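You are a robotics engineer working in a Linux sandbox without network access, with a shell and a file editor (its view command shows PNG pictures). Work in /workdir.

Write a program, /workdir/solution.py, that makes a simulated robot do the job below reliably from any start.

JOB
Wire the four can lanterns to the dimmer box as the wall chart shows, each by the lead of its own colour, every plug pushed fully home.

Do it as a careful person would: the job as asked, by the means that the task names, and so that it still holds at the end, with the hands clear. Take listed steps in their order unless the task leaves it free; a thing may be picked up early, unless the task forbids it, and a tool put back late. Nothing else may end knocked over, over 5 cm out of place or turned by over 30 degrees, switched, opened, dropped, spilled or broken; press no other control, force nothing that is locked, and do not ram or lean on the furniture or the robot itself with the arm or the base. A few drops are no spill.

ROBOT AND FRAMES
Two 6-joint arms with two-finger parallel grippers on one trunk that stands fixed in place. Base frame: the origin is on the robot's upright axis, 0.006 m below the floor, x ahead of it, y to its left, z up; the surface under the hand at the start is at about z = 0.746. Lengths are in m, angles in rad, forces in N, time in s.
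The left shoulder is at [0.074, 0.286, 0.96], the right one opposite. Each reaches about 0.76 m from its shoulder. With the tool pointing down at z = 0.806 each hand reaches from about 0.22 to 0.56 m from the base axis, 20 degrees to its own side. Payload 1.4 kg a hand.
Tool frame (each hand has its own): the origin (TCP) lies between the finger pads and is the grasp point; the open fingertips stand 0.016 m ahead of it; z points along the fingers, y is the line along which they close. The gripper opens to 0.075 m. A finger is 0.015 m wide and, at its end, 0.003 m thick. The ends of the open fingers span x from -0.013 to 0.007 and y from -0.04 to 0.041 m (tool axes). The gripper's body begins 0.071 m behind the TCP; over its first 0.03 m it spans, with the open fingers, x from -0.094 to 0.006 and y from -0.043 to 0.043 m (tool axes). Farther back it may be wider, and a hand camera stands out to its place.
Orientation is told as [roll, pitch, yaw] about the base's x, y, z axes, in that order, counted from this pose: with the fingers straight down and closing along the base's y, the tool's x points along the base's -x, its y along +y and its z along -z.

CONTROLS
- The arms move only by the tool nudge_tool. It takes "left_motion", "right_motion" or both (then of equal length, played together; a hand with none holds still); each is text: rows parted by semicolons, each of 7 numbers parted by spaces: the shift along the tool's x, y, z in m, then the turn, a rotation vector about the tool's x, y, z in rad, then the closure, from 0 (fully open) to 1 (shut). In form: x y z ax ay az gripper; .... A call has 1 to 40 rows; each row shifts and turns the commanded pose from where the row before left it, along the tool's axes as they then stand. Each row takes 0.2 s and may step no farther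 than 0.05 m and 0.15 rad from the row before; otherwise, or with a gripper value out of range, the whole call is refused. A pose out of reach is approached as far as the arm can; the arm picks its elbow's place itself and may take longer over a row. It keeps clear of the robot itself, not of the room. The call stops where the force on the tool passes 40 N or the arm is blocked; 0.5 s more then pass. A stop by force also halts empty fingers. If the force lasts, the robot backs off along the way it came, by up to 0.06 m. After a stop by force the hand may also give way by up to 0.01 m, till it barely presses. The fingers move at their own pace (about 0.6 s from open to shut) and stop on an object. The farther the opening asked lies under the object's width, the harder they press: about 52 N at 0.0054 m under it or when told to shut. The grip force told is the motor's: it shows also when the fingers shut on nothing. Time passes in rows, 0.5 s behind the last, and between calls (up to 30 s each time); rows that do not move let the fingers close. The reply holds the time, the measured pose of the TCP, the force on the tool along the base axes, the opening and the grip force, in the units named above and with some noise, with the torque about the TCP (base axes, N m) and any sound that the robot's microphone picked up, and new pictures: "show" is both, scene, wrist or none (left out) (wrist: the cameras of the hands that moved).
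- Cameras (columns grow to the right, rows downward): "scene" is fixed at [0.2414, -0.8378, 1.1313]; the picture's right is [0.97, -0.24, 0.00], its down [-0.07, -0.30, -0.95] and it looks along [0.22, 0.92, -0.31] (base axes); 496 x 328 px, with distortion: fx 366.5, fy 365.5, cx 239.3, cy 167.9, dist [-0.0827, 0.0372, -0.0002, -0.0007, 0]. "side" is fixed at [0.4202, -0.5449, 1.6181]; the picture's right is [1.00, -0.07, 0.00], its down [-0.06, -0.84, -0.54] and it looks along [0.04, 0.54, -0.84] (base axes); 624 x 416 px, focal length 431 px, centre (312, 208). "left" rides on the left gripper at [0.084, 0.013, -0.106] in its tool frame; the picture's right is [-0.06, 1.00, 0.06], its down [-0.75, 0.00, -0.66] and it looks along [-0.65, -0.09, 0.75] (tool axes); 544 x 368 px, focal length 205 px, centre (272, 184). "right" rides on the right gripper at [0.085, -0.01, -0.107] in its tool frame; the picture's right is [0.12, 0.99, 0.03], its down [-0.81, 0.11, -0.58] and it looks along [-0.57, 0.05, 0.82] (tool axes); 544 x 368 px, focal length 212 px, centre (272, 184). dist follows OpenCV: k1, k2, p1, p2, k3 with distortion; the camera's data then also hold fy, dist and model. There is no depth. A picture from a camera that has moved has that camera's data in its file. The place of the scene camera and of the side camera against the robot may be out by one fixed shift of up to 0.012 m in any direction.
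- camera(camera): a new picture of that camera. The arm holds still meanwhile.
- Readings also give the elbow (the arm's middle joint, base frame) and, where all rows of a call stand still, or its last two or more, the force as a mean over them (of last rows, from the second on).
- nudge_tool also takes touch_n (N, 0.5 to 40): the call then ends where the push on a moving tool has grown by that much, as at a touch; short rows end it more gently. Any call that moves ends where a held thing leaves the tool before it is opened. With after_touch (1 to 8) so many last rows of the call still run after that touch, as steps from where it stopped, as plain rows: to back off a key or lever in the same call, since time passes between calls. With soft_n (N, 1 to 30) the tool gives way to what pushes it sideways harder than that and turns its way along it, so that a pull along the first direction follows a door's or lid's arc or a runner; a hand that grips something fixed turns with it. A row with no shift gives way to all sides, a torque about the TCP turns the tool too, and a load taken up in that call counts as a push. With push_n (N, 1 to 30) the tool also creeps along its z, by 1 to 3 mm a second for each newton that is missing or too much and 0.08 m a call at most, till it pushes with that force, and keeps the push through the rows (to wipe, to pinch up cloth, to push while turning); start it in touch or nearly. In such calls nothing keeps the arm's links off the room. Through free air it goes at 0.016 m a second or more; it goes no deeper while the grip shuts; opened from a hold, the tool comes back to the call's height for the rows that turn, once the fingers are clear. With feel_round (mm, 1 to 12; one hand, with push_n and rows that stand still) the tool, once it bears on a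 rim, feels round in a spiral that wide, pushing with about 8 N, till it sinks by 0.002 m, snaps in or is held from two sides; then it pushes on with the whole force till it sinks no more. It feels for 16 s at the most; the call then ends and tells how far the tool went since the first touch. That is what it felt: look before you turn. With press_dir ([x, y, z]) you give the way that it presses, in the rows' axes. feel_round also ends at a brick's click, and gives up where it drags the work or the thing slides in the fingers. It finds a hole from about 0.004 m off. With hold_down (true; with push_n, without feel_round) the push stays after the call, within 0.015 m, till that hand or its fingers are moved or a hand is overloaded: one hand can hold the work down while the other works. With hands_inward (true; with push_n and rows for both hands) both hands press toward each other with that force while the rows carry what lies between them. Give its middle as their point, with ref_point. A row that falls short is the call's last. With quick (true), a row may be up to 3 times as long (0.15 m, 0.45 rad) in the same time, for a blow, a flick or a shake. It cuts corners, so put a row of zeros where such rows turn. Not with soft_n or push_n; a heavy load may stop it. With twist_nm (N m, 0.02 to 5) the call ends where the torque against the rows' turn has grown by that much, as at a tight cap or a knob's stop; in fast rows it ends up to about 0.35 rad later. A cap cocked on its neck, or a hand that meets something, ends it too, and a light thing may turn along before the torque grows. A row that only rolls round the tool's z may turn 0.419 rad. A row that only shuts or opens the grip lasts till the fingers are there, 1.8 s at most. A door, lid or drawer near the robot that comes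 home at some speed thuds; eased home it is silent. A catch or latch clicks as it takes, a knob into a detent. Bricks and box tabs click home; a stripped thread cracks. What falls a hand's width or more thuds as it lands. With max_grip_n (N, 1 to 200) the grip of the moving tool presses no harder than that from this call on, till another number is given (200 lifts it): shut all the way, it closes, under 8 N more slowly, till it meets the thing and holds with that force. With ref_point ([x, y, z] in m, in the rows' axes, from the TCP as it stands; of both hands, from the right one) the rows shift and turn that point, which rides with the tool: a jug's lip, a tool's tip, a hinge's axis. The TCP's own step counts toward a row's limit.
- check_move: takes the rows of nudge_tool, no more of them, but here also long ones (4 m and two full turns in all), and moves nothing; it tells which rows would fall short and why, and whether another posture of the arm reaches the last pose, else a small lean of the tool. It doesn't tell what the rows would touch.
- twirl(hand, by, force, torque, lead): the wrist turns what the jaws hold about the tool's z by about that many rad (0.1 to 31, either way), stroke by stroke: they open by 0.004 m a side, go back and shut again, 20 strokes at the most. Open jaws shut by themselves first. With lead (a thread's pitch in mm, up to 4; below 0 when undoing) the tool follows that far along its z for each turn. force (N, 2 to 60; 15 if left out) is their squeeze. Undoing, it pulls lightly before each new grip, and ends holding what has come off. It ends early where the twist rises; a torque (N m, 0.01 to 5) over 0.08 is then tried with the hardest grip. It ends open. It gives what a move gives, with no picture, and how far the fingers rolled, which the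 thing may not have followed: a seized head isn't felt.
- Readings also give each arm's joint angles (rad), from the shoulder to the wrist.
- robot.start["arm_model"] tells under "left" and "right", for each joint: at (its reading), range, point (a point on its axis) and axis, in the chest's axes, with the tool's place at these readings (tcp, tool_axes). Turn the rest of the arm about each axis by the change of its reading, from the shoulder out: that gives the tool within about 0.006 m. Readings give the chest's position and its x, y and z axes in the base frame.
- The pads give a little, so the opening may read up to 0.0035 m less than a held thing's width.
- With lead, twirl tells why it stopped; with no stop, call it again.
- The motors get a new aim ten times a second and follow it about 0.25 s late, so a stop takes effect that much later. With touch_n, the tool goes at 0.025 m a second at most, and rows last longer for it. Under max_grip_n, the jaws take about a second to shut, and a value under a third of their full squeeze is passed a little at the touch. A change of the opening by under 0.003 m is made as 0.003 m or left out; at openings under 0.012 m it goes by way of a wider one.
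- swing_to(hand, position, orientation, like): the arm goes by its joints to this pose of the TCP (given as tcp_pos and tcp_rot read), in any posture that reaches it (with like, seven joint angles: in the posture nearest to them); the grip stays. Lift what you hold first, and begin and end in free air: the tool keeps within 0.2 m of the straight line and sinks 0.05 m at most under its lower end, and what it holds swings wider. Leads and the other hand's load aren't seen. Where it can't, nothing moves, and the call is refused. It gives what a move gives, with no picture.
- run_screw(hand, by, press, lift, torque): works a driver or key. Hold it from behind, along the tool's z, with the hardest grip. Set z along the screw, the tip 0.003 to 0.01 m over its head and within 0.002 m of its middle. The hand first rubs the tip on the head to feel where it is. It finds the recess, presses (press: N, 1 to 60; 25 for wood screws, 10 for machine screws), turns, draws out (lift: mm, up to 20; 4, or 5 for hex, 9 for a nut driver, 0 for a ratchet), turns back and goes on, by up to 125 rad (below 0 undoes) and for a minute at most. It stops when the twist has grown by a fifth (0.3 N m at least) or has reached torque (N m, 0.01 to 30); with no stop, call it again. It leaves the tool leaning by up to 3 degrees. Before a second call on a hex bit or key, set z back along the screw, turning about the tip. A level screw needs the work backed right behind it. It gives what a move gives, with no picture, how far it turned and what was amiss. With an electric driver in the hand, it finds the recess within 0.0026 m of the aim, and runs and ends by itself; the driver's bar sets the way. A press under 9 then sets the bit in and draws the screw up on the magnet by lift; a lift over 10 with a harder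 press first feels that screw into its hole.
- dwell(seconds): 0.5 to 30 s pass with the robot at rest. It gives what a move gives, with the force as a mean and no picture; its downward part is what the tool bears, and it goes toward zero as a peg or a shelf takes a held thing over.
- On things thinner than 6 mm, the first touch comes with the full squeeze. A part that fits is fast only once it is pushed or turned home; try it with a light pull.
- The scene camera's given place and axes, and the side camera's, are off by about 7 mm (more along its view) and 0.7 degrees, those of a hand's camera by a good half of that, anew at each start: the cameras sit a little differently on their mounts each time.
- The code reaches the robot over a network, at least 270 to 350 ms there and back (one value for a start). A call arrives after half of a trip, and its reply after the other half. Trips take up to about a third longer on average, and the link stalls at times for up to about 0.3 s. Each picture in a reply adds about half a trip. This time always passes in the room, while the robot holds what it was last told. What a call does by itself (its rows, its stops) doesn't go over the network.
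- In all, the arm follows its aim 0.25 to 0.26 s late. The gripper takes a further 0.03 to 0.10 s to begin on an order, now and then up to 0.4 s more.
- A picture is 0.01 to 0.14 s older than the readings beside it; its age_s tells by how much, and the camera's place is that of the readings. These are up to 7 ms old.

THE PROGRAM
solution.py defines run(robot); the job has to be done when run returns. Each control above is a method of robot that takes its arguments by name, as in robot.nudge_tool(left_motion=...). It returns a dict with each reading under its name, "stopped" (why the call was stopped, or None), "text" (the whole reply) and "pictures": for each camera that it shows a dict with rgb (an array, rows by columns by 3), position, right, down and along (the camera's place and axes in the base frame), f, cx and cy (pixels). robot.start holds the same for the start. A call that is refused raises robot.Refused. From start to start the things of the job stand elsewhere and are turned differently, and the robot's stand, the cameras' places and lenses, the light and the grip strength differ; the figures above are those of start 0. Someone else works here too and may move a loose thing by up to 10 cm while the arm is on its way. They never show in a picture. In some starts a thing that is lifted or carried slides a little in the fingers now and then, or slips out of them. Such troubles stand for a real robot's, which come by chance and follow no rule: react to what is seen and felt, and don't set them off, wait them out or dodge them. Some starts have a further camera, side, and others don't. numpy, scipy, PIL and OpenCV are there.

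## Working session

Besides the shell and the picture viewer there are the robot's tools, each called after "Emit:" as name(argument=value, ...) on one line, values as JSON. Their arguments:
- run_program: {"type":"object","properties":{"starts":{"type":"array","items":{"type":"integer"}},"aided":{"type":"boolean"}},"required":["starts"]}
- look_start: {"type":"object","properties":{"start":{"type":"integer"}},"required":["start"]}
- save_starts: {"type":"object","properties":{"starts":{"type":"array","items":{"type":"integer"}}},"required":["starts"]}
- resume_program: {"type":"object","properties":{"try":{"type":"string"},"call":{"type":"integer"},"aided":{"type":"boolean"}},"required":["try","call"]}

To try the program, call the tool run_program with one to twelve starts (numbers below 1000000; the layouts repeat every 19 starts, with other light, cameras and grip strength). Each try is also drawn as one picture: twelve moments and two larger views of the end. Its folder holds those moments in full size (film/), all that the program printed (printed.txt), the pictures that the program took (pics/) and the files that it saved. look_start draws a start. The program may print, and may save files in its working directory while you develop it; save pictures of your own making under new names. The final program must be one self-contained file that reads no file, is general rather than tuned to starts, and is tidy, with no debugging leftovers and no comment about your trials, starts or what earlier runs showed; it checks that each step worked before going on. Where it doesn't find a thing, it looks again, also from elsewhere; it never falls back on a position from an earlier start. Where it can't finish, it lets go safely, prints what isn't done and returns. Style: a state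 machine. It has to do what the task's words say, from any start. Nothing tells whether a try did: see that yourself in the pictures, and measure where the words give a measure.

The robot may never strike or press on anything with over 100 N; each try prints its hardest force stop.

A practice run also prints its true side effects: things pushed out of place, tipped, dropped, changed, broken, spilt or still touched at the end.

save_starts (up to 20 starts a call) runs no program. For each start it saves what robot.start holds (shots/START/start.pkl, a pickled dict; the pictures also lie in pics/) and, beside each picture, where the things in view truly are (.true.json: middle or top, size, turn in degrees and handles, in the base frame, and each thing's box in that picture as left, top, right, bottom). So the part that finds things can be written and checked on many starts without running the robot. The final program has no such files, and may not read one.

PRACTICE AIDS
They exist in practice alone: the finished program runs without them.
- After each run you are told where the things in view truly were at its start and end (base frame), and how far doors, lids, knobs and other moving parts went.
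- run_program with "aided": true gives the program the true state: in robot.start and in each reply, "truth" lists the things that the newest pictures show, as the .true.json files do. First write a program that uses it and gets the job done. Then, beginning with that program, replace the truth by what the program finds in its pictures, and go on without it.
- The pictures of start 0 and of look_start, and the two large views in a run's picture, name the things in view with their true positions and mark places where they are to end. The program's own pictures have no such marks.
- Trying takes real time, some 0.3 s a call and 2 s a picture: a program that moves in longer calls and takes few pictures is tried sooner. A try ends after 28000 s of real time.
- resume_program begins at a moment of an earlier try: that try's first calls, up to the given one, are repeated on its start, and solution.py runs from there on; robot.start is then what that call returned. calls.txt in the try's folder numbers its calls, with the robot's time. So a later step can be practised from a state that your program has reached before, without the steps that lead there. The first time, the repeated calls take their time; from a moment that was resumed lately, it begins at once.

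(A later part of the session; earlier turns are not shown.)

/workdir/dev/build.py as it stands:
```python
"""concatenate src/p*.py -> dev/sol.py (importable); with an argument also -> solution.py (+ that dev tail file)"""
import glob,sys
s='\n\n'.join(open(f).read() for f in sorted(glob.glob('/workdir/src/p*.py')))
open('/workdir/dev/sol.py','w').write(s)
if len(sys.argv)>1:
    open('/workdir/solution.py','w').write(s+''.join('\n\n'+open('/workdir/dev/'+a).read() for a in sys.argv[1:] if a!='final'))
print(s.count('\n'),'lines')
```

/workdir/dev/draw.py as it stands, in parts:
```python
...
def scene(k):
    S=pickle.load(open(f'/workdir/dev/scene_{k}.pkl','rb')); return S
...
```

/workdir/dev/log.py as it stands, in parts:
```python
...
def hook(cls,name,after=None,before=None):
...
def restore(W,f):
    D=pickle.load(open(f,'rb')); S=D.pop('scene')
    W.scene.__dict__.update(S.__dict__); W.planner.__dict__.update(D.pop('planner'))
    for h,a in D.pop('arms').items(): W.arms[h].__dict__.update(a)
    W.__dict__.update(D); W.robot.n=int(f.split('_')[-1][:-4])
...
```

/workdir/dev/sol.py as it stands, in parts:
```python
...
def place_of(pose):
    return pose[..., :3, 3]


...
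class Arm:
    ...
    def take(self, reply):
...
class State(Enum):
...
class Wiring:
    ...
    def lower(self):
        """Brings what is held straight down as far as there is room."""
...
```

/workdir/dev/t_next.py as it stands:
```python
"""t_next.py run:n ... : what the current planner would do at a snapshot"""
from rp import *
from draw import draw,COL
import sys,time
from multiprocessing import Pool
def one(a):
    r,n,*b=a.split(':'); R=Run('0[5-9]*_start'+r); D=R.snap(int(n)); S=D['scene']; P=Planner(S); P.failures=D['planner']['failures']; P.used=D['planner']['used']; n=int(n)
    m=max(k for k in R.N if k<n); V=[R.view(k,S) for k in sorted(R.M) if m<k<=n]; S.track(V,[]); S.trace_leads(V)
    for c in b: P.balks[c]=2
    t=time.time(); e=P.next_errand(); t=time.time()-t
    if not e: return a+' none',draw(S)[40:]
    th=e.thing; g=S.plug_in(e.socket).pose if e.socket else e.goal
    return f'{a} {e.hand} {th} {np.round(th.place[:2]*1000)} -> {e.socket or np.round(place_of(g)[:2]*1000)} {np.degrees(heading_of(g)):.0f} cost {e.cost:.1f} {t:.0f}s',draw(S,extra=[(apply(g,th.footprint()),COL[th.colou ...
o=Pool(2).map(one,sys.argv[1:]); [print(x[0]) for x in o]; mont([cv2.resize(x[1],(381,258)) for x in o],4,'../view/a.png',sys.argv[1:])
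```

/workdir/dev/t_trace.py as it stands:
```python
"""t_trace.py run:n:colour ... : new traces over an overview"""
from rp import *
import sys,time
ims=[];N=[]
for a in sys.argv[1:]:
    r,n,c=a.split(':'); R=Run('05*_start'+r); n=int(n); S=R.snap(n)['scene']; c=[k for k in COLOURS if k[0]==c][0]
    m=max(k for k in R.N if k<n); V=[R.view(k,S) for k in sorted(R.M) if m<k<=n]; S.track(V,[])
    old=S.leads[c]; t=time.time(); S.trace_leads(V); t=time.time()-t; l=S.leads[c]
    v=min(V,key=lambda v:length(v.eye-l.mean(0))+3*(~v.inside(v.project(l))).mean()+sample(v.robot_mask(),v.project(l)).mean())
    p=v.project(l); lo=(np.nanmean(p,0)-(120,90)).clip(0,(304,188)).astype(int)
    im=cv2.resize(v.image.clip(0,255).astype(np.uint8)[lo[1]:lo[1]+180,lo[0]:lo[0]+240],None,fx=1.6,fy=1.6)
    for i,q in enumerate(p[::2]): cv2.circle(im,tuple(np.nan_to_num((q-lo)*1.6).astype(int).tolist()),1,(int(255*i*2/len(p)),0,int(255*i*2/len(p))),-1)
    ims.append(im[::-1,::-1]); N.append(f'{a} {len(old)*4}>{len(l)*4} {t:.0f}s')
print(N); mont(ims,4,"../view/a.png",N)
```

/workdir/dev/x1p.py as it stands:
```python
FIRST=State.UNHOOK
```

View /workdir/view/a.png

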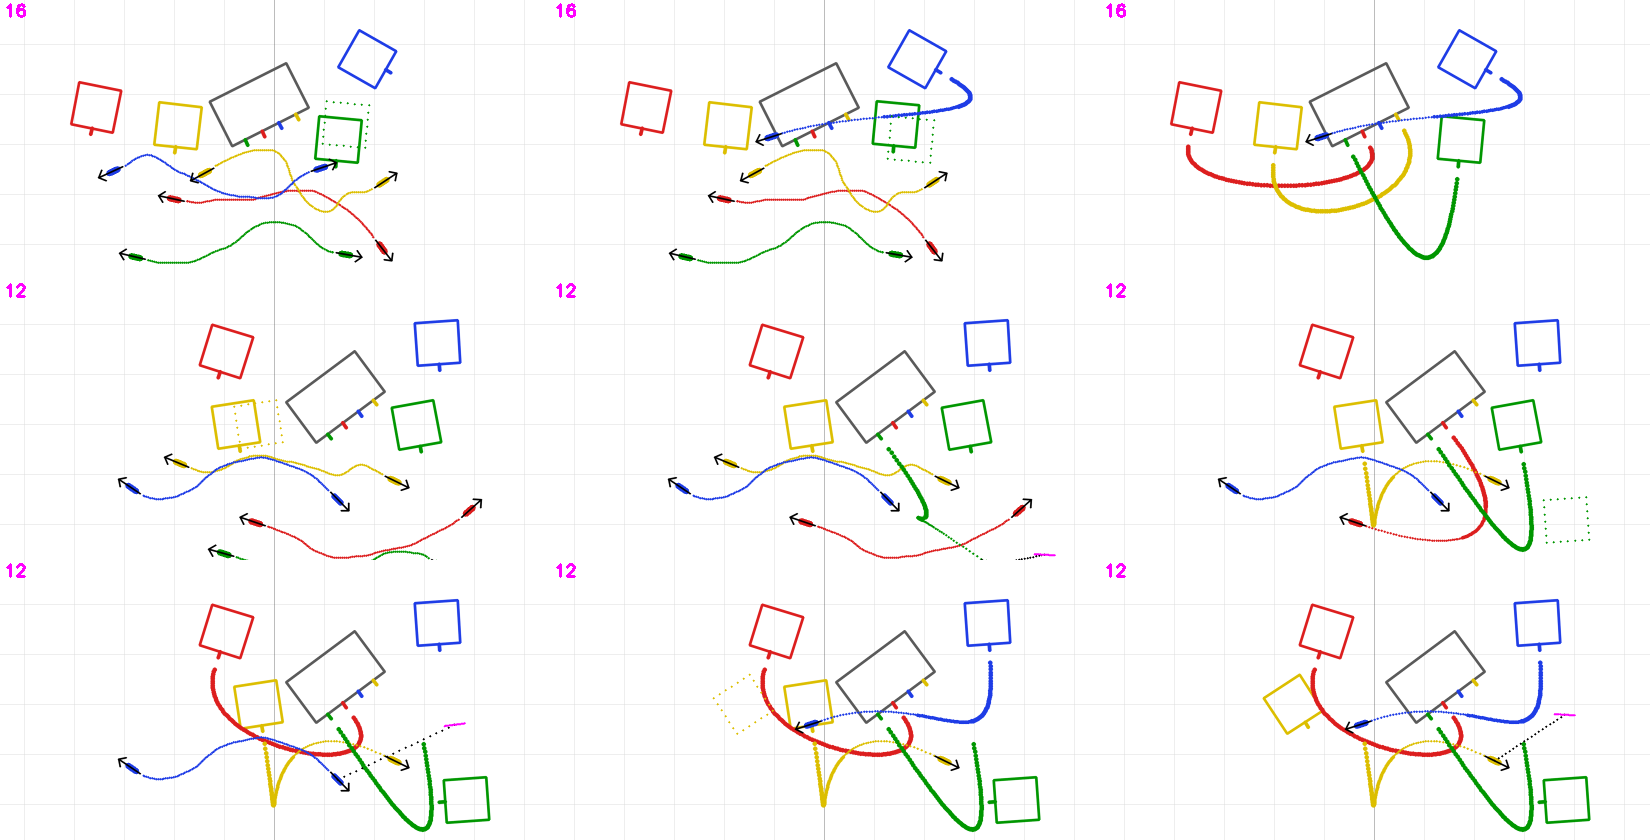

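```bash
cd /workdir/dev && cat > x6.py <<'P'
def body(W):
    t=W.robot.start['time_s']
    restore(W,'/workdir/runs/052_start588/snap_595.pkl' if t>1500 else '/workdir/runs/051_start383/snap_461.pkl')
    for a in W.arms.values(): a.take(W.robot.start)
    arm=W.arm; W.parting=arm.tool; W.failed=None
    def say(k):
        r=W.robot.camera(camera=arm.hand)
        print(k,(place_of(arm.tool)-W.scene.table*Z)*1000,'w',arm.opening,'F',arm.force,[(t['name'][:3],np.round(np.array(t['centre'])[:2]*1000).tolist(),t['tilt']) for t in r['truth'] if 'box' in t['name']],file=sys.__stdout__)
    hook(Arm,'drive',after=lambda a,r,b,p:say('drive'))
    state=FIRST; say('start')
    while state!=State.LOOK:
        print(state,file=sys.__stdout__)
        try: state=getattr(W,state.name.lower())()
        except Setback as e: print(e,file=sys.__stdout__); W.failed=state; state=State.RECOVER
P
sed -i 's/,file=sys.__stdout__//' x6.py; echo "FIRST=State.UNHOOK" > x1p.py; python3 build.py log.py x1p.py x6.py
```

```text
2275 lines
```

Emit:
resume_program(try="052_start588", call=595, aided=true)

```text
start 588: the program ran to its end; ended at 1684 s after 19 calls; force stops 0; side effects: none; picture: runs/053_start588/film.png
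truly, at the start (base frame, m): green lead middle [0.297, -0.048, 0.734]; green plug middle [0.327, 0.172, 0.737], turned -35.0 degrees; green plug middle [0.247, -0.247, 0.737], turned 163.0 degrees; red lead middle [0.311, -0.172, 0.734]; red plug middle [0.397, -0.015, 0.737], turned 154.0 degrees; red plug middle [0.304, -0.391, 0.737], turned -28.0 degrees; blue lead middle [0.401, -0.072, 0.734]; blue plug middle [0.377, 0.119, 0.737], turned -120.0 degrees; blue plug middle [0.396, -0.279, 0.737], turned -26.0 degrees; yellow lead middle [0.48, -0.096, 0.734]; yellow plug middle [0.539, 0.118, 0.737], turned -119.0 degrees; yellow plug middle [0.419, -0.313, 0.737], turned -52.0 degrees; dimmer box middle [0.51, -0.106, 0.77], turned -100.0 degrees; blue can lantern middle [0.542, -0.278, 0.812], turned -74.0 degrees; green can lantern middle [0.637, -0.151, 0.812], turned -23.0 degrees; yellow can lantern middle [0.569, 0.04, 0.812], turned -98.0 degrees
truly, at the end (base frame, m): green lead middle [0.404, -0.053, 0.753]; green plug middle [0.457, 0.102, 0.768], turned 3.0 degrees; green plug middle [0.497, -0.049, 0.768], turned -142.0 degrees; red lead middle [0.476, -0.225, 0.747]; red plug middle [0.491, -0.083, 0.768], turned -57.0 degrees; red plug middle [0.628, -0.33, 0.768], turned -89.0 degrees; blue lead middle [0.39, -0.193, 0.746]; blue plug middle [0.484, -0.117, 0.768], turned -45.0 degrees; blue plug middle [0.492, -0.293, 0.768], turned 137.0 degrees; yellow lead middle [0.422, -0.057, 0.741]; yellow plug middle [0.531, 0.115, 0.737], turned -37.0 degrees; yellow plug middle [0.478, -0.152, 0.769], turned 81.0 degrees; blue can lantern middle [0.543, -0.278, 0.812], turned -74.0 degrees; dimmer box middle [0.546, -0.111, 0.769], turned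 -101.0 degrees; green can lantern middle [0.482, 0.148, 0.812], turned -29.0 degrees; yellow can lantern middle [0.569, 0.04, 0.812], turned -98.0 degrees
seated 7 errands 13 setbacks 2
```

```bash
cd /workdir/dev && cut -c1-140 ../runs/053_start588/out.txt | grep -v '^\['; echo "FIRST=State.WITHDRAW" > x1p.py; python3 build.py log.py x1p.py x6.py
```

```text
start [ 379.9 -145.2   53. ] w 0.018 F [-0.4  0.9 -3.1] [('dim', [546.0, -111.0], 0)]
State.UNHOOK
drive [ 379.8 -145.2   52.9] w 0.018 F [-0.2  0.8 -2.2] [('dim', [546.0, -111.0], 0)]
drive [ 378.3 -145.    52.9] w 0.0084 F [-0.4  0.4 -3.2] [('dim', [546.0, -111.0], 0)]
drive [ 375.8 -147.5   86.8] w 0.0084 F [ 0.   1.4 -2.6] [('dim', [546.0, -111.0], 0)]
State.WITHDRAW
drive [ 358.7 -157.6  106.5] w 0.0084 F [ 0.8  1.3 -2.3] [('dim', [546.0, -111.0], 0)]
drive [ 335.5 -170.5  134.8] w 0.0084 F [ 0.2  1.  -2.4] [('dim', [546.0, -111.0], 0)]
drive [ 309.8 -183.2  162.3] w 0.0084 F [ 1.2  0.9 -2.5] [('dim', [546.0, -111.0], 0)]
drive [ 288.  -191.7  185.2] w 0.0084 F [-1.2  1.  -1.1] [('dim', [546.0, -111.0], 0)]
drive [ 266.3 -202.2  211.4] w 0.0084 F [ 0.8  0.6 -1.9] [('dim', [546.0, -111.0], 0)]
drive [ 250.5 -210.2  229.1] w 0.0084 F [-0.2 -0.6 -2.3] [('dim', [546.0, -111.0], 0)]
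2275 lines
```

Emit:
resume_program(try="052_start588", call=595, aided=true)

```text
start 588: the program ran to its end; ended at 1694 s after 27 calls; force stops 0; side effects: none; picture: runs/054_start588/film.png
truly, at the start (base frame, m): green lead middle [0.297, -0.048, 0.734]; green plug middle [0.327, 0.172, 0.737], turned -35.0 degrees; green plug middle [0.247, -0.247, 0.737], turned 163.0 degrees; red lead middle [0.311, -0.172, 0.734]; red plug middle [0.397, -0.015, 0.737], turned 154.0 degrees; red plug middle [0.304, -0.391, 0.737], turned -28.0 degrees; blue lead middle [0.401, -0.072, 0.734]; blue plug middle [0.377, 0.119, 0.737], turned -120.0 degrees; blue plug middle [0.396, -0.279, 0.737], turned -26.0 degrees; yellow lead middle [0.48, -0.096, 0.734]; yellow plug middle [0.539, 0.118, 0.737], turned -119.0 degrees; yellow plug middle [0.419, -0.313, 0.737], turned -52.0 degrees; dimmer box middle [0.51, -0.106, 0.77], turned -100.0 degrees; blue can lantern middle [0.542, -0.278, 0.812], turned -74.0 degrees; green can lantern middle [0.637, -0.151, 0.812], turned -23.0 degrees; yellow can lantern middle [0.569, 0.04, 0.812], turned -98.0 degrees
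truly, at the end (base frame, m): green lead middle [0.405, -0.059, 0.754]; green plug middle [0.457, 0.102, 0.769], turned -65.0 degrees; green plug middle [0.488, -0.054, 0.769], turned 1.0 degrees; red lead middle [0.471, -0.229, 0.747]; red plug middle [0.484, -0.088, 0.768], turned -52.0 degrees; red plug middle [0.628, -0.33, 0.768], turned -89.0 degrees; blue lead middle [0.394, -0.18, 0.746]; blue plug middle [0.48, -0.123, 0.768], turned -52.0 degrees; blue plug middle [0.492, -0.293, 0.768], turned 139.0 degrees; yellow lead middle [0.425, -0.062, 0.74]; yellow plug middle [0.531, 0.116, 0.737], turned -35.0 degrees; yellow plug middle [0.476, -0.158, 0.768], turned 100.0 degrees; blue can lantern middle [0.543, -0.278, 0.812], turned -74.0 degrees; dimmer box middle [0.542, -0.113, 0.769], turned -97.0 degrees; green can lantern middle [0.482, 0.148, 0.812], turned -29.0 degrees; yellow can lantern middle [0.569, 0.04, 0.812], turned -98.0 degrees
seated 7 errands 13 setbacks 2
```

```bash
cd /workdir/dev && cut -c1-140 ../runs/054_start588/out.txt | grep -v '^\['
```

```text
start [ 379.9 -145.2   53. ] w 0.018 F [-0.4  0.9 -3.1] [('dim', [546.0, -111.0], 0)]
State.WITHDRAW
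drive [ 379.6 -144.7   91. ] w 0.018 F [ 0.5  1.7 -2.4] [('dim', [546.0, -111.0], 0)]
drive [ 372.  -143.3  118.7] w 0.018 F [ 2.4  4.5 -5.1] [('dim', [542.0, -113.0], 0)]
something holds the right hand back
State.RECOVER
State.UNHOOK
drive [ 379.4 -144.2   52.6] w 0.018 F [-0.2 -0.1  2. ] [('dim', [542.0, -113.0], 0)]
drive [ 379.6 -144.2   52.6] w 0.018 F [0.5 0.9 1.6] [('dim', [542.0, -113.0], 0)]
drive [ 379.3 -144.6   52.1] w 0.0062 F [ 0.4 -0.8  0.9] [('dim', [542.0, -113.0], 0)]
drive [ 377.  -148.3   87.5] w 0.0062 F [ 0.1 -0.5 -2.4] [('dim', [542.0, -113.0], 0)]
State.WITHDRAW
drive [ 361.1 -157.4  107.5] w 0.0062 F [-0.5  1.5 -2. ] [('dim', [542.0, -113.0], 0)]
drive [ 336.3 -171.9  133.9] w 0.0062 F [ 0.3  0.1 -2.7] [('dim', [542.0, -113.0], 0)]
drive [ 311.8 -186.1  163.5] w 0.0062 F [ 0.9 -0.2 -3.4] [('dim', [542.0, -113.0], 0)]
drive [ 290.2 -195.3  187.9] w 0.0062 F [-0.5  0.7 -2.7] [('dim', [542.0, -113.0], 0)]
drive [ 268.1 -203.7  209.5] w 0.0062 F [-0.1  1.1 -2.2] [('dim', [542.0, -113.0], 0)]
drive [ 250.7 -210.7  228.6] w 0.0062 F [-0.3 -0.1 -1.6] [('dim', [542.0, -113.0], 0)]
```

```bash
cd /workdir && python3 dev/build.py log.py && rm -rf src_055 && cp -r src src_055 && awk 'length>120' dev/sol.py
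```

```text
2275 lines
```

Emit:
run_program(starts=[764,767,772,778,763,766,776,762,765,768,770,775], aided=true)

```text
start 764: the program ran to its end; ended at 3941 s after 1455 calls; force stops 0; side effects: none; picture: runs/055_start764/film.png
truly, at the start (base frame, m): green lead middle [0.356, -0.007, 0.745]; green plug middle [0.336, 0.206, 0.748], turned -68.0 degrees; green plug middle [0.397, -0.213, 0.748], turned -41.0 degrees; red lead middle [0.406, -0.07, 0.745]; red plug middle [0.493, 0.126, 0.748], turned -138.0 degrees; red plug middle [0.319, -0.274, 0.748], turned -87.0 degrees; blue lead middle [0.471, -0.007, 0.744]; blue plug middle [0.442, 0.221, 0.748], turned 169.0 degrees; blue plug middle [0.5, -0.234, 0.748], turned -84.0 degrees; yellow lead middle [0.486, -0.195, 0.744]; yellow plug middle [0.532, 0.029, 0.748], turned 73.0 degrees; yellow plug middle [0.442, -0.421, 0.748], turned 177.0 degrees; dimmer box middle [0.528, -0.107, 0.782], turned -100.0 degrees; green can lantern middle [0.602, -0.301, 0.823], turned -92.0 degrees; blue can lantern middle [0.535, -0.443, 0.823], turned -101.0 degrees; yellow can lantern middle [0.683, -0.075, 0.823], turned -96.0 degrees
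truly, at the end (base frame, m): green lead middle [0.493, -0.117, 0.762]; green plug middle [0.579, 0.01, 0.78], turned 89.0 degrees; green plug middle [0.549, -0.299, 0.779], turned -151.0 degrees; red lead middle [0.472, -0.011, 0.758]; red plug middle [0.593, 0.042, 0.779], turned -42.0 degrees; red plug middle [0.549, -0.009, 0.78], turned 172.0 degrees; blue lead middle [0.393, -0.195, 0.746]; blue plug middle [0.393, -0.371, 0.751], turned 138.0 degrees; blue plug middle [0.505, -0.148, 0.748], turned 95.0 degrees; yellow lead middle [0.475, -0.04, 0.754]; yellow plug middle [0.503, 0.099, 0.749], turned 21.0 degrees; yellow plug middle [0.488, -0.047, 0.782], turned 38.0 degrees; blue can lantern middle [0.51, -0.392, 0.823], turned -128.0 degrees; yellow can lantern middle [0.375, 0.115, 0.823], turned -3.0 degrees; green can lantern middle [0.602, -0.301, 0.823], turned -92.0 degrees
seated 5 errands 26 setbacks 8

start 767: the program ran to its end; ended at 1560 s after 608 calls; force stops 0; side effects: none; picture: runs/055_start767/film.png
truly, at the start (base frame, m): green lead middle [0.294, 0.12, 0.739]; green plug middle [0.317, 0.327, 0.742], turned -77.0 degrees; green plug middle [0.277, -0.075, 0.742], turned -62.0 degrees; red lead middle [0.388, -0.156, 0.74]; red plug middle [0.355, 0.068, 0.742], turned -86.0 degrees; red plug middle [0.413, -0.381, 0.742], turned -151.0 degrees; blue lead middle [0.348, 0.001, 0.739]; blue plug middle [0.386, 0.179, 0.742], turned -114.0 degrees; blue plug middle [0.359, -0.208, 0.742], turned -155.0 degrees; yellow lead middle [0.414, -0.076, 0.739]; yellow plug middle [0.435, 0.152, 0.742], turned -104.0 degrees; yellow plug middle [0.395, -0.304, 0.742], turned -117.0 degrees; yellow can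 lantern middle [0.564, 0.135, 0.817], turned -100.0 degrees; dimmer box middle [0.532, -0.037, 0.773], turned -104.0 degrees; blue can lantern middle [0.546, -0.255, 0.817], turned -53.0 degrees; red can lantern middle [0.585, 0.244, 0.817], turned -20.0 degrees
truly, at the end (base frame, m): green lead middle [0.365, -0.113, 0.761]; green plug middle [0.488, 0.029, 0.773], turned -34.0 degrees; green plug middle [0.382, -0.315, 0.773], turned 51.0 degrees; red lead middle [0.454, 0.065, 0.769]; red plug middle [0.531, 0.248, 0.773], turned -42.0 degrees; red plug middle [0.479, -0.005, 0.774], turned 36.0 degrees; blue lead middle [0.416, -0.156, 0.753]; blue plug middle [0.47, -0.039, 0.772], turned -33.0 degrees; blue plug middle [0.503, -0.287, 0.773], turned 166.0 degrees; yellow lead middle [0.381, 0.053, 0.751]; yellow plug middle [0.511, 0.143, 0.773], turned 72.0 degrees; yellow plug middle [0.462, -0.072, 0.773], turned 124.0 degrees; green can lantern middle [0.425, -0.347, 0.817], turned -127.0 degrees; blue can lantern middle [0.545, -0.255, 0.817], turned -52.0 degrees; red can lantern middle [0.568, 0.287, 0.817], turned -43.0 degrees; yellow can lantern middle [0.564, 0.134, 0.817], turned -100.0 degrees
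seated 8 errands 12 setbacks 0

start 772: the program ran to its end; ended at 2328 s after 960 calls; force stops 0; side effects: none; picture: runs/055_start772/film.png
truly, at the start (base frame, m): green lead middle [0.221, -0.106, 0.744]; green plug middle [0.24, 0.112, 0.747], turned -99.0 degrees; green plug middle [0.23, -0.319, 0.747], turned -72.0 degrees; red lead middle [0.27, -0.166, 0.744]; red plug middle [0.304, 0.051, 0.747], turned -72.0 degrees; red plug middle [0.342, -0.373, 0.747], turned -70.0 degrees; blue lead middle [0.393, 0.09, 0.744]; blue plug middle [0.364, 0.299, 0.747], turned -67.0 degrees; blue plug middle [0.354, -0.112, 0.747], turned -75.0 degrees; yellow lead middle [0.417, -0.011, 0.745]; yellow plug middle [0.417, 0.206, 0.748], turned -111.0 degrees; yellow plug middle [0.395, -0.223, 0.747], turned -151.0 degrees; green can lantern middle [0.508, -0.263, 0.827], turned -78.0 degrees; yellow can lantern middle [0.497, 0.096, 0.827], turned -79.0 degrees; dimmer box middle [0.558, -0.101, 0.781], turned -51.0 degrees; blue can lantern middle [0.672, -0.299, 0.827], turned -85.0 degrees
truly, at the end (base frame, m): green lead middle [0.367, -0.221, 0.757]; green plug middle [0.473, -0.096, 0.78], turned -10.0 degrees; green plug middle [0.471, -0.272, 0.78], turned 140.0 degrees; red lead middle [0.459, -0.008, 0.773]; red plug middle [0.587, 0.134, 0.781], turned 170.0 degrees; red plug middle [0.496, -0.126, 0.78], turned -178.0 degrees; blue lead middle [0.484, -0.251, 0.797]; blue plug middle [0.519, -0.155, 0.781], turned 98.0 degrees; blue plug middle [0.618, -0.352, 0.781], turned -58.0 degrees; yellow lead middle [0.439, -0.162, 0.769]; yellow plug middle [0.466, 0.001, 0.781], turned 176.0 degrees; yellow plug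 middle [0.543, -0.185, 0.78], turned 133.0 degrees; green can lantern middle [0.526, -0.287, 0.827], turned -105.0 degrees; blue can lantern middle [0.667, -0.322, 0.827], turned -58.0 degrees
seated 8 errands 22 setbacks 1

start 778: the program ran to its end; ended at 2305 s after 899 calls; force stops 0; side effects: none; picture: runs/055_start778/film.png
truly, at the start (base frame, m): green lead middle [0.297, -0.048, 0.734]; green plug middle [0.327, 0.172, 0.737], turned -35.0 degrees; green plug middle [0.247, -0.247, 0.737], turned 163.0 degrees; red lead middle [0.312, -0.172, 0.734]; red plug middle [0.397, -0.015, 0.737], turned 154.0 degrees; red plug middle [0.304, -0.391, 0.737], turned -28.0 degrees; blue lead middle [0.401, -0.072, 0.734]; blue plug middle [0.377, 0.119, 0.737], turned -120.0 degrees; blue plug middle [0.396, -0.279, 0.737], turned -26.0 degrees; yellow lead middle [0.48, -0.096, 0.734]; yellow plug middle [0.539, 0.118, 0.737], turned -119.0 degrees; yellow plug middle [0.42, -0.313, 0.737], turned -52.0 degrees; dimmer box middle [0.51, -0.106, 0.77], turned -100.0 degrees; blue can lantern middle [0.542, -0.277, 0.812], turned -74.0 degrees; yellow can lantern middle [0.569, 0.04, 0.812], turned -98.0 degrees; green can lantern middle [0.637, -0.151, 0.812], turned -23.0 degrees
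truly, at the end (base frame, m): green lead middle [0.417, -0.013, 0.746]; green plug middle [0.423, 0.104, 0.768], turned 3.0 degrees; green plug middle [0.553, -0.015, 0.768], turned 89.0 degrees; red lead middle [0.502, -0.201, 0.752]; red plug middle [0.533, -0.045, 0.769], turned 48.0 degrees; red plug middle [0.616, -0.329, 0.768], turned -89.0 degrees; blue lead middle [0.406, -0.17, 0.745]; blue plug middle [0.513, -0.073, 0.768], turned -61.0 degrees; blue plug middle [0.491, -0.291, 0.768], turned -162.0 degrees; yellow lead middle [0.467, 0.032, 0.757]; yellow plug middle [0.533, 0.051, 0.768], turned -100.0 degrees; yellow plug middle [0.492, -0.1, 0.768], turned -128.0 degrees; blue can lantern middle [0.542, -0.277, 0.812], turned -75.0 degrees; green can lantern middle [0.444, 0.152, 0.812], turned -23.0 degrees; red can lantern middle [0.669, -0.326, 0.812], turned -87.0 degrees
seated 8 errands 19 setbacks 3

start 763: the program ran to its end; ended at 2110 s after 866 calls; force stops 0; side effects: none; picture: runs/055_start763/film.png
truly, at the start (base frame, m): green lead middle [0.206, -0.007, 0.738]; green plug middle [0.319, 0.179, 0.742], turned -64.0 degrees; green plug middle [0.202, -0.216, 0.742], turned -108.0 degrees; red lead middle [0.326, -0.125, 0.738]; red plug middle [0.318, 0.08, 0.742], turned -58.0 degrees; red plug middle [0.226, -0.309, 0.742], turned -90.0 degrees; blue lead middle [0.357, -0.004, 0.738]; blue plug middle [0.344, 0.222, 0.742], turned -136.0 degrees; blue plug middle [0.335, -0.232, 0.742], turned 4.0 degrees; yellow lead middle [0.36, -0.12, 0.738]; yellow plug middle [0.381, 0.108, 0.742], turned 159.0 degrees; yellow plug middle [0.333, -0.347, 0.742], turned -16.0 degrees; green can lantern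 middle [0.455, -0.264, 0.816], turned -67.0 degrees; yellow can lantern middle [0.499, 0.02, 0.816], turned -92.0 degrees; blue can lantern middle [0.42, -0.467, 0.816], turned -151.0 degrees; red can lantern middle [0.491, 0.195, 0.816], turned -113.0 degrees
truly, at the end (base frame, m): green lead middle [0.371, -0.18, 0.753]; green plug middle [0.487, -0.049, 0.773], turned -73.0 degrees; green plug middle [0.425, -0.333, 0.773], turned 137.0 degrees; red lead middle [0.382, 0.057, 0.751]; red plug middle [0.442, 0.216, 0.773], turned -96.0 degrees; red plug middle [0.476, -0.083, 0.773], turned 94.0 degrees; blue lead middle [0.393, -0.228, 0.771]; blue plug middle [0.466, -0.115, 0.773], turned 62.0 degrees; blue plug middle [0.399, -0.427, 0.773], turned 28.0 degrees; yellow lead middle [0.352, -0.09, 0.746]; yellow plug middle [0.446, 0.021, 0.772], turned -4.0 degrees; yellow plug middle [0.456, -0.15, 0.773], turned 74.0 degrees; blue can lantern middle [0.425, -0.473, 0.816], turned -150.0 degrees; green can lantern middle [0.474, -0.313, 0.816], turned -68.0 degrees; red can lantern middle [0.491, 0.195, 0.816], turned -113.0 degrees; dimmer box middle [0.529, -0.116, 0.773], turned -107.0 degrees
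seated 8 errands 18 setbacks 3

start 766: the program ran to its end; ended at 1968 s after 737 calls; force stops 0; side effects: none; picture: runs/055_start766/film.png
truly, at the start (base frame, m): green lead middle [0.29, -0.053, 0.746]; green plug middle [0.339, 0.138, 0.75], turned -106.0 degrees; green plug middle [0.32, -0.241, 0.75], turned -69.0 degrees; red lead middle [0.388, 0.053, 0.746]; red plug middle [0.425, 0.265, 0.75], turned -137.0 degrees; red plug middle [0.355, -0.16, 0.75], turned -45.0 degrees; blue lead middle [0.432, 0.016, 0.746]; blue plug middle [0.495, 0.233, 0.75], turned 115.0 degrees; blue plug middle [0.413, -0.213, 0.75], turned 133.0 degrees; yellow lead middle [0.493, -0.074, 0.746]; yellow plug middle [0.502, 0.155, 0.75], turned -133.0 degrees; yellow plug middle [0.448, -0.28, 0.75], turned -91.0 degrees; yellow can lantern middle [0.569, 0.187, 0.83], turned -89.0 degrees; green can lantern middle [0.565, -0.185, 0.83], turned -44.0 degrees; blue can lantern middle [0.541, -0.346, 0.83], turned -116.0 degrees; red can lantern middle [0.546, 0.333, 0.83], turned -103.0 degrees
truly, at the end (base frame, m): green lead middle [0.481, -0.158, 0.76]; green plug middle [0.557, -0.019, 0.783], turned 20.0 degrees; green plug middle [0.605, -0.241, 0.783], turned 100.0 degrees; red lead middle [0.493, 0.102, 0.776]; red plug middle [0.508, 0.297, 0.783], turned -7.0 degrees; red plug middle [0.591, -0.036, 0.783], turned -170.0 degrees; blue lead middle [0.473, -0.178, 0.76]; blue plug middle [0.624, -0.053, 0.783], turned 10.0 degrees; blue plug middle [0.49, -0.321, 0.783], turned 65.0 degrees; yellow lead middle [0.528, 0.02, 0.756]; yellow plug middle [0.517, 0.189, 0.782], turned 90.0 degrees; yellow plug middle [0.658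, -0.07, 0.783], turned 153.0 degrees; blue can lantern middle [0.541, -0.346, 0.83], turned -116.0 degrees; red can lantern middle [0.564, 0.306, 0.83], turned -81.0 degrees; yellow can lantern middle [0.574, 0.191, 0.83], turned -88.0 degrees; green can lantern middle [0.656, -0.266, 0.83], turned -117.0 degrees
seated 8 errands 12 setbacks 0

start 776: the program ran to its end; ended at 1474 s after 594 calls; force stops 0; side effects: none; picture: runs/055_start776/film.png
truly, at the start (base frame, m): green lead middle [0.301, 0.067, 0.747]; green plug middle [0.27, 0.281, 0.751], turned -40.0 degrees; green plug middle [0.286, -0.139, 0.751], turned -151.0 degrees; red lead middle [0.386, -0.017, 0.747]; red plug middle [0.388, 0.208, 0.751], turned -63.0 degrees; red plug middle [0.3, -0.211, 0.751], turned -89.0 degrees; blue lead middle [0.428, 0.122, 0.749]; blue plug middle [0.439, 0.33, 0.751], turned -17.0 degrees; blue plug middle [0.457, -0.085, 0.752], turned -68.0 degrees; yellow lead middle [0.433, -0.034, 0.749]; yellow plug middle [0.44, 0.148, 0.751], turned 137.0 degrees; yellow plug middle [0.433, -0.209, 0.751], turned -65.0 degrees; yellow can lantern middle [0.534, 0.203, 0.832], turned -95.0 degrees; green can lantern middle [0.515, -0.117, 0.832], turned -94.0 degrees; dimmer box middle [0.58, 0.043, 0.785], turned -62.0 degrees; red can lantern middle [0.566, 0.367, 0.832], turned -99.0 degrees
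truly, at the end (base frame, m): green lead middle [0.408, 0.005, 0.762]; green plug middle [0.497, 0.063, 0.784], turned 8.0 degrees; green plug middle [0.464, -0.148, 0.785], turned 87.0 degrees; red lead middle [0.459, 0.195, 0.771]; red plug middle [0.509, 0.377, 0.784], turned 81.0 degrees; red plug middle [0.515, 0.03, 0.785], turned 117.0 degrees; blue lead middle [0.511, -0.168, 0.758]; blue plug middle [0.532, -0.004, 0.784], turned 5.0 degrees; blue plug middle [0.648, -0.22, 0.785], turned 121.0 degrees; yellow lead middle [0.421, 0.057, 0.764]; yellow plug middle [0.477, 0.209, 0.785], turned -95.0 degrees; yellow plug middle [0.55, -0.037, 0.785], turned 118.0 degrees; red can lantern middle [0.566, 0.368, 0.832], turned -100.0 degrees; green can lantern middle [0.521, -0.153, 0.832], turned -94.0 degrees; yellow can lantern middle [0.534, 0.204, 0.832], turned -96.0 degrees
seated 8 errands 11 setbacks 1

start 762: the program ran to its end; ended at 1894 s after 731 calls; force stops 0; side effects: none; picture: runs/055_start762/film.png
truly, at the start (base frame, m): green lead middle [0.345, 0.243, 0.751]; green plug middle [0.276, 0.436, 0.754], turned -82.0 degrees; green plug middle [0.44, 0.046, 0.754], turned -68.0 degrees; red lead middle [0.299, 0.03, 0.752]; red plug middle [0.355, 0.238, 0.755], turned -114.0 degrees; red plug middle [0.315, -0.194, 0.754], turned -9.0 degrees; blue lead middle [0.238, 0.105, 0.751]; blue plug middle [0.269, 0.259, 0.754], turned 151.0 degrees; blue plug middle [0.346, -0.085, 0.754], turned -24.0 degrees; yellow lead middle [0.413, -0.034, 0.75]; yellow plug middle [0.387, 0.193, 0.754], turned 66.0 degrees; yellow plug middle [0.457, -0.258, 0.754], turned -106.0 degrees; yellow can lantern middle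 [0.489, 0.249, 0.83], turned -58.0 degrees; red can lantern middle [0.495, 0.399, 0.83], turned -60.0 degrees; dimmer box middle [0.561, 0.084, 0.786], turned -120.0 degrees; green can lantern middle [0.579, -0.096, 0.83], turned -33.0 degrees
truly, at the end (base frame, m): green lead middle [0.462, 0.018, 0.768]; green plug middle [0.535, 0.16, 0.785], turned -56.0 degrees; green plug middle [0.54, -0.126, 0.787], turned 116.0 degrees; red lead middle [0.382, 0.245, 0.762]; red plug middle [0.45, 0.379, 0.785], turned -26.0 degrees; red plug middle [0.518, 0.129, 0.785], turned 124.0 degrees; blue lead middle [0.437, 0.005, 0.764]; blue plug middle [0.5, 0.098, 0.786], turned 58.0 degrees; blue plug middle [0.517, -0.185, 0.785], turned 121.0 degrees; yellow lead middle [0.454, 0.101, 0.76]; yellow plug middle [0.547, 0.215, 0.785], turned 149.0 degrees; yellow plug middle [0.482, 0.067, 0.786], turned 13.0 degrees; red can lantern middle [0.498, 0.405, 0.83], turned -61.0 degrees; yellow can lantern middle [0.574, 0.261, 0.83], turned -30.0 degrees; blue can lantern middle [0.551, -0.227, 0.83], turned -142.0 degrees
seated 8 errands 13 setbacks 0

start 765: the program ran to its end; ended at 2309 s after 944 calls; force stops 0; side effects: none; picture: runs/055_start765/film.png
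truly, at the start (base frame, m): green lead middle [0.233, -0.012, 0.749]; green plug middle [0.251, 0.195, 0.753], turned -71.0 degrees; green plug middle [0.263, -0.228, 0.753], turned 82.0 degrees; red lead middle [0.336, -0.114, 0.749]; red plug middle [0.292, 0.093, 0.753], turned -71.0 degrees; red plug middle [0.325, -0.324, 0.753], turned -124.0 degrees; blue lead middle [0.465, 0.033, 0.749]; blue plug middle [0.449, 0.262, 0.753], turned 95.0 degrees; blue plug middle [0.48, -0.196, 0.753], turned 89.0 degrees; yellow lead middle [0.402, -0.2, 0.749]; yellow plug middle [0.412, 0.011, 0.753], turned 177.0 degrees; yellow plug middle [0.503, -0.386, 0.753], turned 51.0 degrees; blue can lantern middle [0.521, -0.285, 0.829], turned -32.0 degrees; yellow can lantern middle [0.472, 0.16, 0.831], turned -85.0 degrees; dimmer box middle [0.514, -0.042, 0.785], turned -86.0 degrees; green can lantern middle [0.653, -0.157, 0.829], turned -146.0 degrees
truly, at the end (base frame, m): green lead middle [0.439, -0.109, 0.764]; green plug middle [0.464, 0.009, 0.785], turned 25.0 degrees; green plug middle [0.613, -0.194, 0.784], turned 165.0 degrees; red lead middle [0.453, 0.071, 0.773]; red plug middle [0.558, 0.221, 0.785], turned -95.0 degrees; red plug middle [0.467, -0.028, 0.785], turned 108.0 degrees; blue lead middle [0.452, -0.147, 0.759]; blue plug middle [0.47, -0.063, 0.785], turned -86.0 degrees; blue plug middle [0.493, -0.279, 0.784], turned -55.0 degrees; yellow lead middle [0.44, 0.054, 0.764]; yellow plug middle [0.519, 0.156, 0.784], turned -6.0 degrees; yellow plug middle [0.473, -0.1, 0.784], turned 145.0 degrees; blue can lantern middle [0.525, -0.234, 0.829], turned -36.0 degrees; red can lantern middle [0.605, 0.193, 0.829], turned -120.0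 degrees; yellow can lantern middle [0.516, 0.101, 0.829], turned 177.0 degrees
seated 8 errands 19 setbacks 5

start 768: the program ran to its end; ended at 1312 s after 529 calls; force stops 0; side effects: none; picture: runs/055_start768/film.png
truly, at the start (base frame, m): green lead middle [0.262, 0.014, 0.735]; green plug middle [0.357, 0.199, 0.739], turned -120.0 degrees; green plug middle [0.295, -0.195, 0.739], turned -53.0 degrees; red lead middle [0.408, -0.096, 0.735]; red plug middle [0.389, 0.121, 0.739], turned 60.0 degrees; red plug middle [0.468, -0.302, 0.739], turned 11.0 degrees; blue lead middle [0.371, -0.038, 0.737]; blue plug middle [0.388, 0.17, 0.739], turned -39.0 degrees; blue plug middle [0.352, -0.251, 0.739], turned 110.0 degrees; yellow lead middle [0.462, -0.119, 0.735]; yellow plug middle [0.425, 0.107, 0.739], turned -100.0 degrees; yellow plug middle [0.499, -0.345, 0.739], turned -98.0 degrees; red can lantern middle [0.445, 0.248, 0.814], turned -94.0 degrees; green can lantern middle [0.608, -0.221, 0.814], turned -86.0 degrees; dimmer box middle [0.555, -0.049, 0.77], turned -41.0 degrees; blue can lantern middle [0.589, -0.358, 0.814], turned -43.0 degrees
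truly, at the end (base frame, m): green lead middle [0.435, -0.138, 0.749]; green plug middle [0.475, -0.057, 0.77], turned -21.0 degrees; green plug middle [0.561, -0.223, 0.77], turned 161.0 degrees; red lead middle [0.434, 0.036, 0.75]; red plug middle [0.439, 0.238, 0.769], turned 97.0 degrees; red plug middle [0.502, -0.081, 0.77], turned 162.0 degrees; blue lead middle [0.471, -0.258, 0.75]; blue plug middle [0.528, -0.104, 0.77], turned -9.0 degrees; blue plug middle [0.553, -0.397, 0.77], turned 137.0 degrees; yellow lead middle [0.471, -0.036, 0.746]; yellow plug middle [0.518, 0.123, 0.77], turned 64.0 degrees; yellow plug middle [0.555, -0.127, 0.77], turned 113.0 degrees; red can lantern middle [0.49, 0.256, 0.814], turned -70.0 degrees; blue can lantern middle [0.589, -0.358, 0.814], turned -43.0 degrees; green can lantern middle [0.614, -0.22, 0.814], turned -86.0 degrees
seated 8 errands 10 setbacks 0

start 770: the program ran to its end; ended at 1411 s after 578 calls; force stops 0; side effects: none; picture: runs/055_start770/film.png
truly, at the start (base frame, m): green lead middle [0.382, 0.155, 0.738]; green plug middle [0.484, 0.36, 0.741], turned 91.0 degrees; green plug middle [0.315, -0.054, 0.741], turned -82.0 degrees; red lead middle [0.366, 0.067, 0.74]; red plug middle [0.398, 0.277, 0.742], turned -55.0 degrees; red plug middle [0.36, -0.155, 0.741], turned -1.0 degrees; blue lead middle [0.465, 0.063, 0.74]; blue plug middle [0.496, 0.283, 0.741], turned -91.0 degrees; blue plug middle [0.465, -0.148, 0.741], turned -35.0 degrees; yellow lead middle [0.424, -0.079, 0.739]; yellow plug middle [0.444, 0.144, 0.741], turned -117.0 degrees; yellow plug middle [0.404, -0.299, 0.741], turned -61.0 degrees; dimmer box middle [0.552, 0.002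, 0.775], turned -94.0 degrees; yellow can lantern middle [0.571, 0.164, 0.821], turned -102.0 degrees; blue can lantern middle [0.602, -0.245, 0.821], turned -47.0 degrees; red can lantern middle [0.64, 0.27, 0.821], turned -24.0 degrees
truly, at the end (base frame, m): green lead middle [0.47, -0.04, 0.761]; green plug middle [0.494, 0.063, 0.774], turned -32.0 degrees; green plug middle [0.651, -0.083, 0.774], turned -83.0 degrees; red lead middle [0.427, 0.144, 0.75]; red plug middle [0.56, 0.266, 0.775], turned -53.0 degrees; red plug middle [0.491, 0.026, 0.774], turned 170.0 degrees; blue lead middle [0.476, -0.166, 0.75]; blue plug middle [0.488, -0.011, 0.774], turned 27.0 degrees; blue plug middle [0.579, -0.31, 0.774], turned -156.0 degrees; yellow lead middle [0.429, 0.033, 0.749]; yellow plug middle [0.516, 0.175, 0.774], turned -50.0 degrees; yellow plug middle [0.485, -0.049, 0.775], turned 85.0 degrees; red can lantern middle [0.603, 0.304, 0.821], turned -48.0 degrees; blue can lantern middle [0.622, -0.274, 0.821], turned -50.0 degrees; yellow can lantern middle [0.571, 0.164, 0.821], turned -101.0 degrees
seated 8 errands 11 setbacks 0

start 775: the program ran to its end; ended at 1705 s after 714 calls; force stops 1, the hardest at 40 N; side effects: none; picture: runs/055_start775/film.png
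truly, at the start (base frame, m): green lead middle [0.23, 0.078, 0.733]; green plug middle [0.217, 0.263, 0.736], turned 19.0 degrees; green plug middle [0.248, -0.118, 0.736], turned -106.0 degrees; red lead middle [0.311, -0.035, 0.734]; red plug middle [0.311, 0.193, 0.736], turned 144.0 degrees; red plug middle [0.324, -0.258, 0.736], turned 136.0 degrees; blue lead middle [0.341, -0.033, 0.735]; blue plug middle [0.397, 0.173, 0.736], turned -97.0 degrees; blue plug middle [0.254, -0.214, 0.737], turned -166.0 degrees; yellow lead middle [0.367, -0.043, 0.733]; yellow plug middle [0.426, 0.15, 0.736], turned -77.0 degrees; yellow plug middle [0.418, -0.259, 0.736], turned -62.0 degrees; blue can lantern middle [0.43, -0.351, 0.813], turned -90.0 degrees; green can lantern middle [0.52, -0.23, 0.813], turned -99.0 degrees; dimmer box middle [0.497, -0.057, 0.768], turned -99.0 degrees; yellow can lantern middle [0.552, 0.093, 0.813], turned -111.0 degrees
truly, at the end (base frame, m): green lead middle [0.348, -0.095, 0.747]; green plug middle [0.445, 0.005, 0.768], turned -30.0 degrees; green plug middle [0.466, -0.22, 0.768], turned 17.0 degrees; red lead middle [0.366, 0.093, 0.748]; red plug middle [0.481, 0.241, 0.768], turned 94.0 degrees; red plug middle [0.44, -0.03, 0.768], turned 162.0 degrees; blue lead middle [0.335, -0.217, 0.744]; blue plug middle [0.434, -0.067, 0.768], turned -94.0 degrees; blue plug middle [0.392, -0.374, 0.768], turned 121.0 degrees; yellow lead middle [0.37, 0.048, 0.746]; yellow plug middle [0.501, 0.113, 0.768], turned 11.0 degrees; yellow plug middle [0.429, -0.102, 0.768], turned 111.0 degrees; blue can lantern middle [0.442, -0.354, 0.813], turned -69.0 degrees; green can lantern middle [0.519, -0.229, 0.813], turned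 -100.0 degrees; red can lantern middle [0.535, 0.247, 0.813], turned -85.0 degrees
seated 8 errands 15 setbacks 2
```

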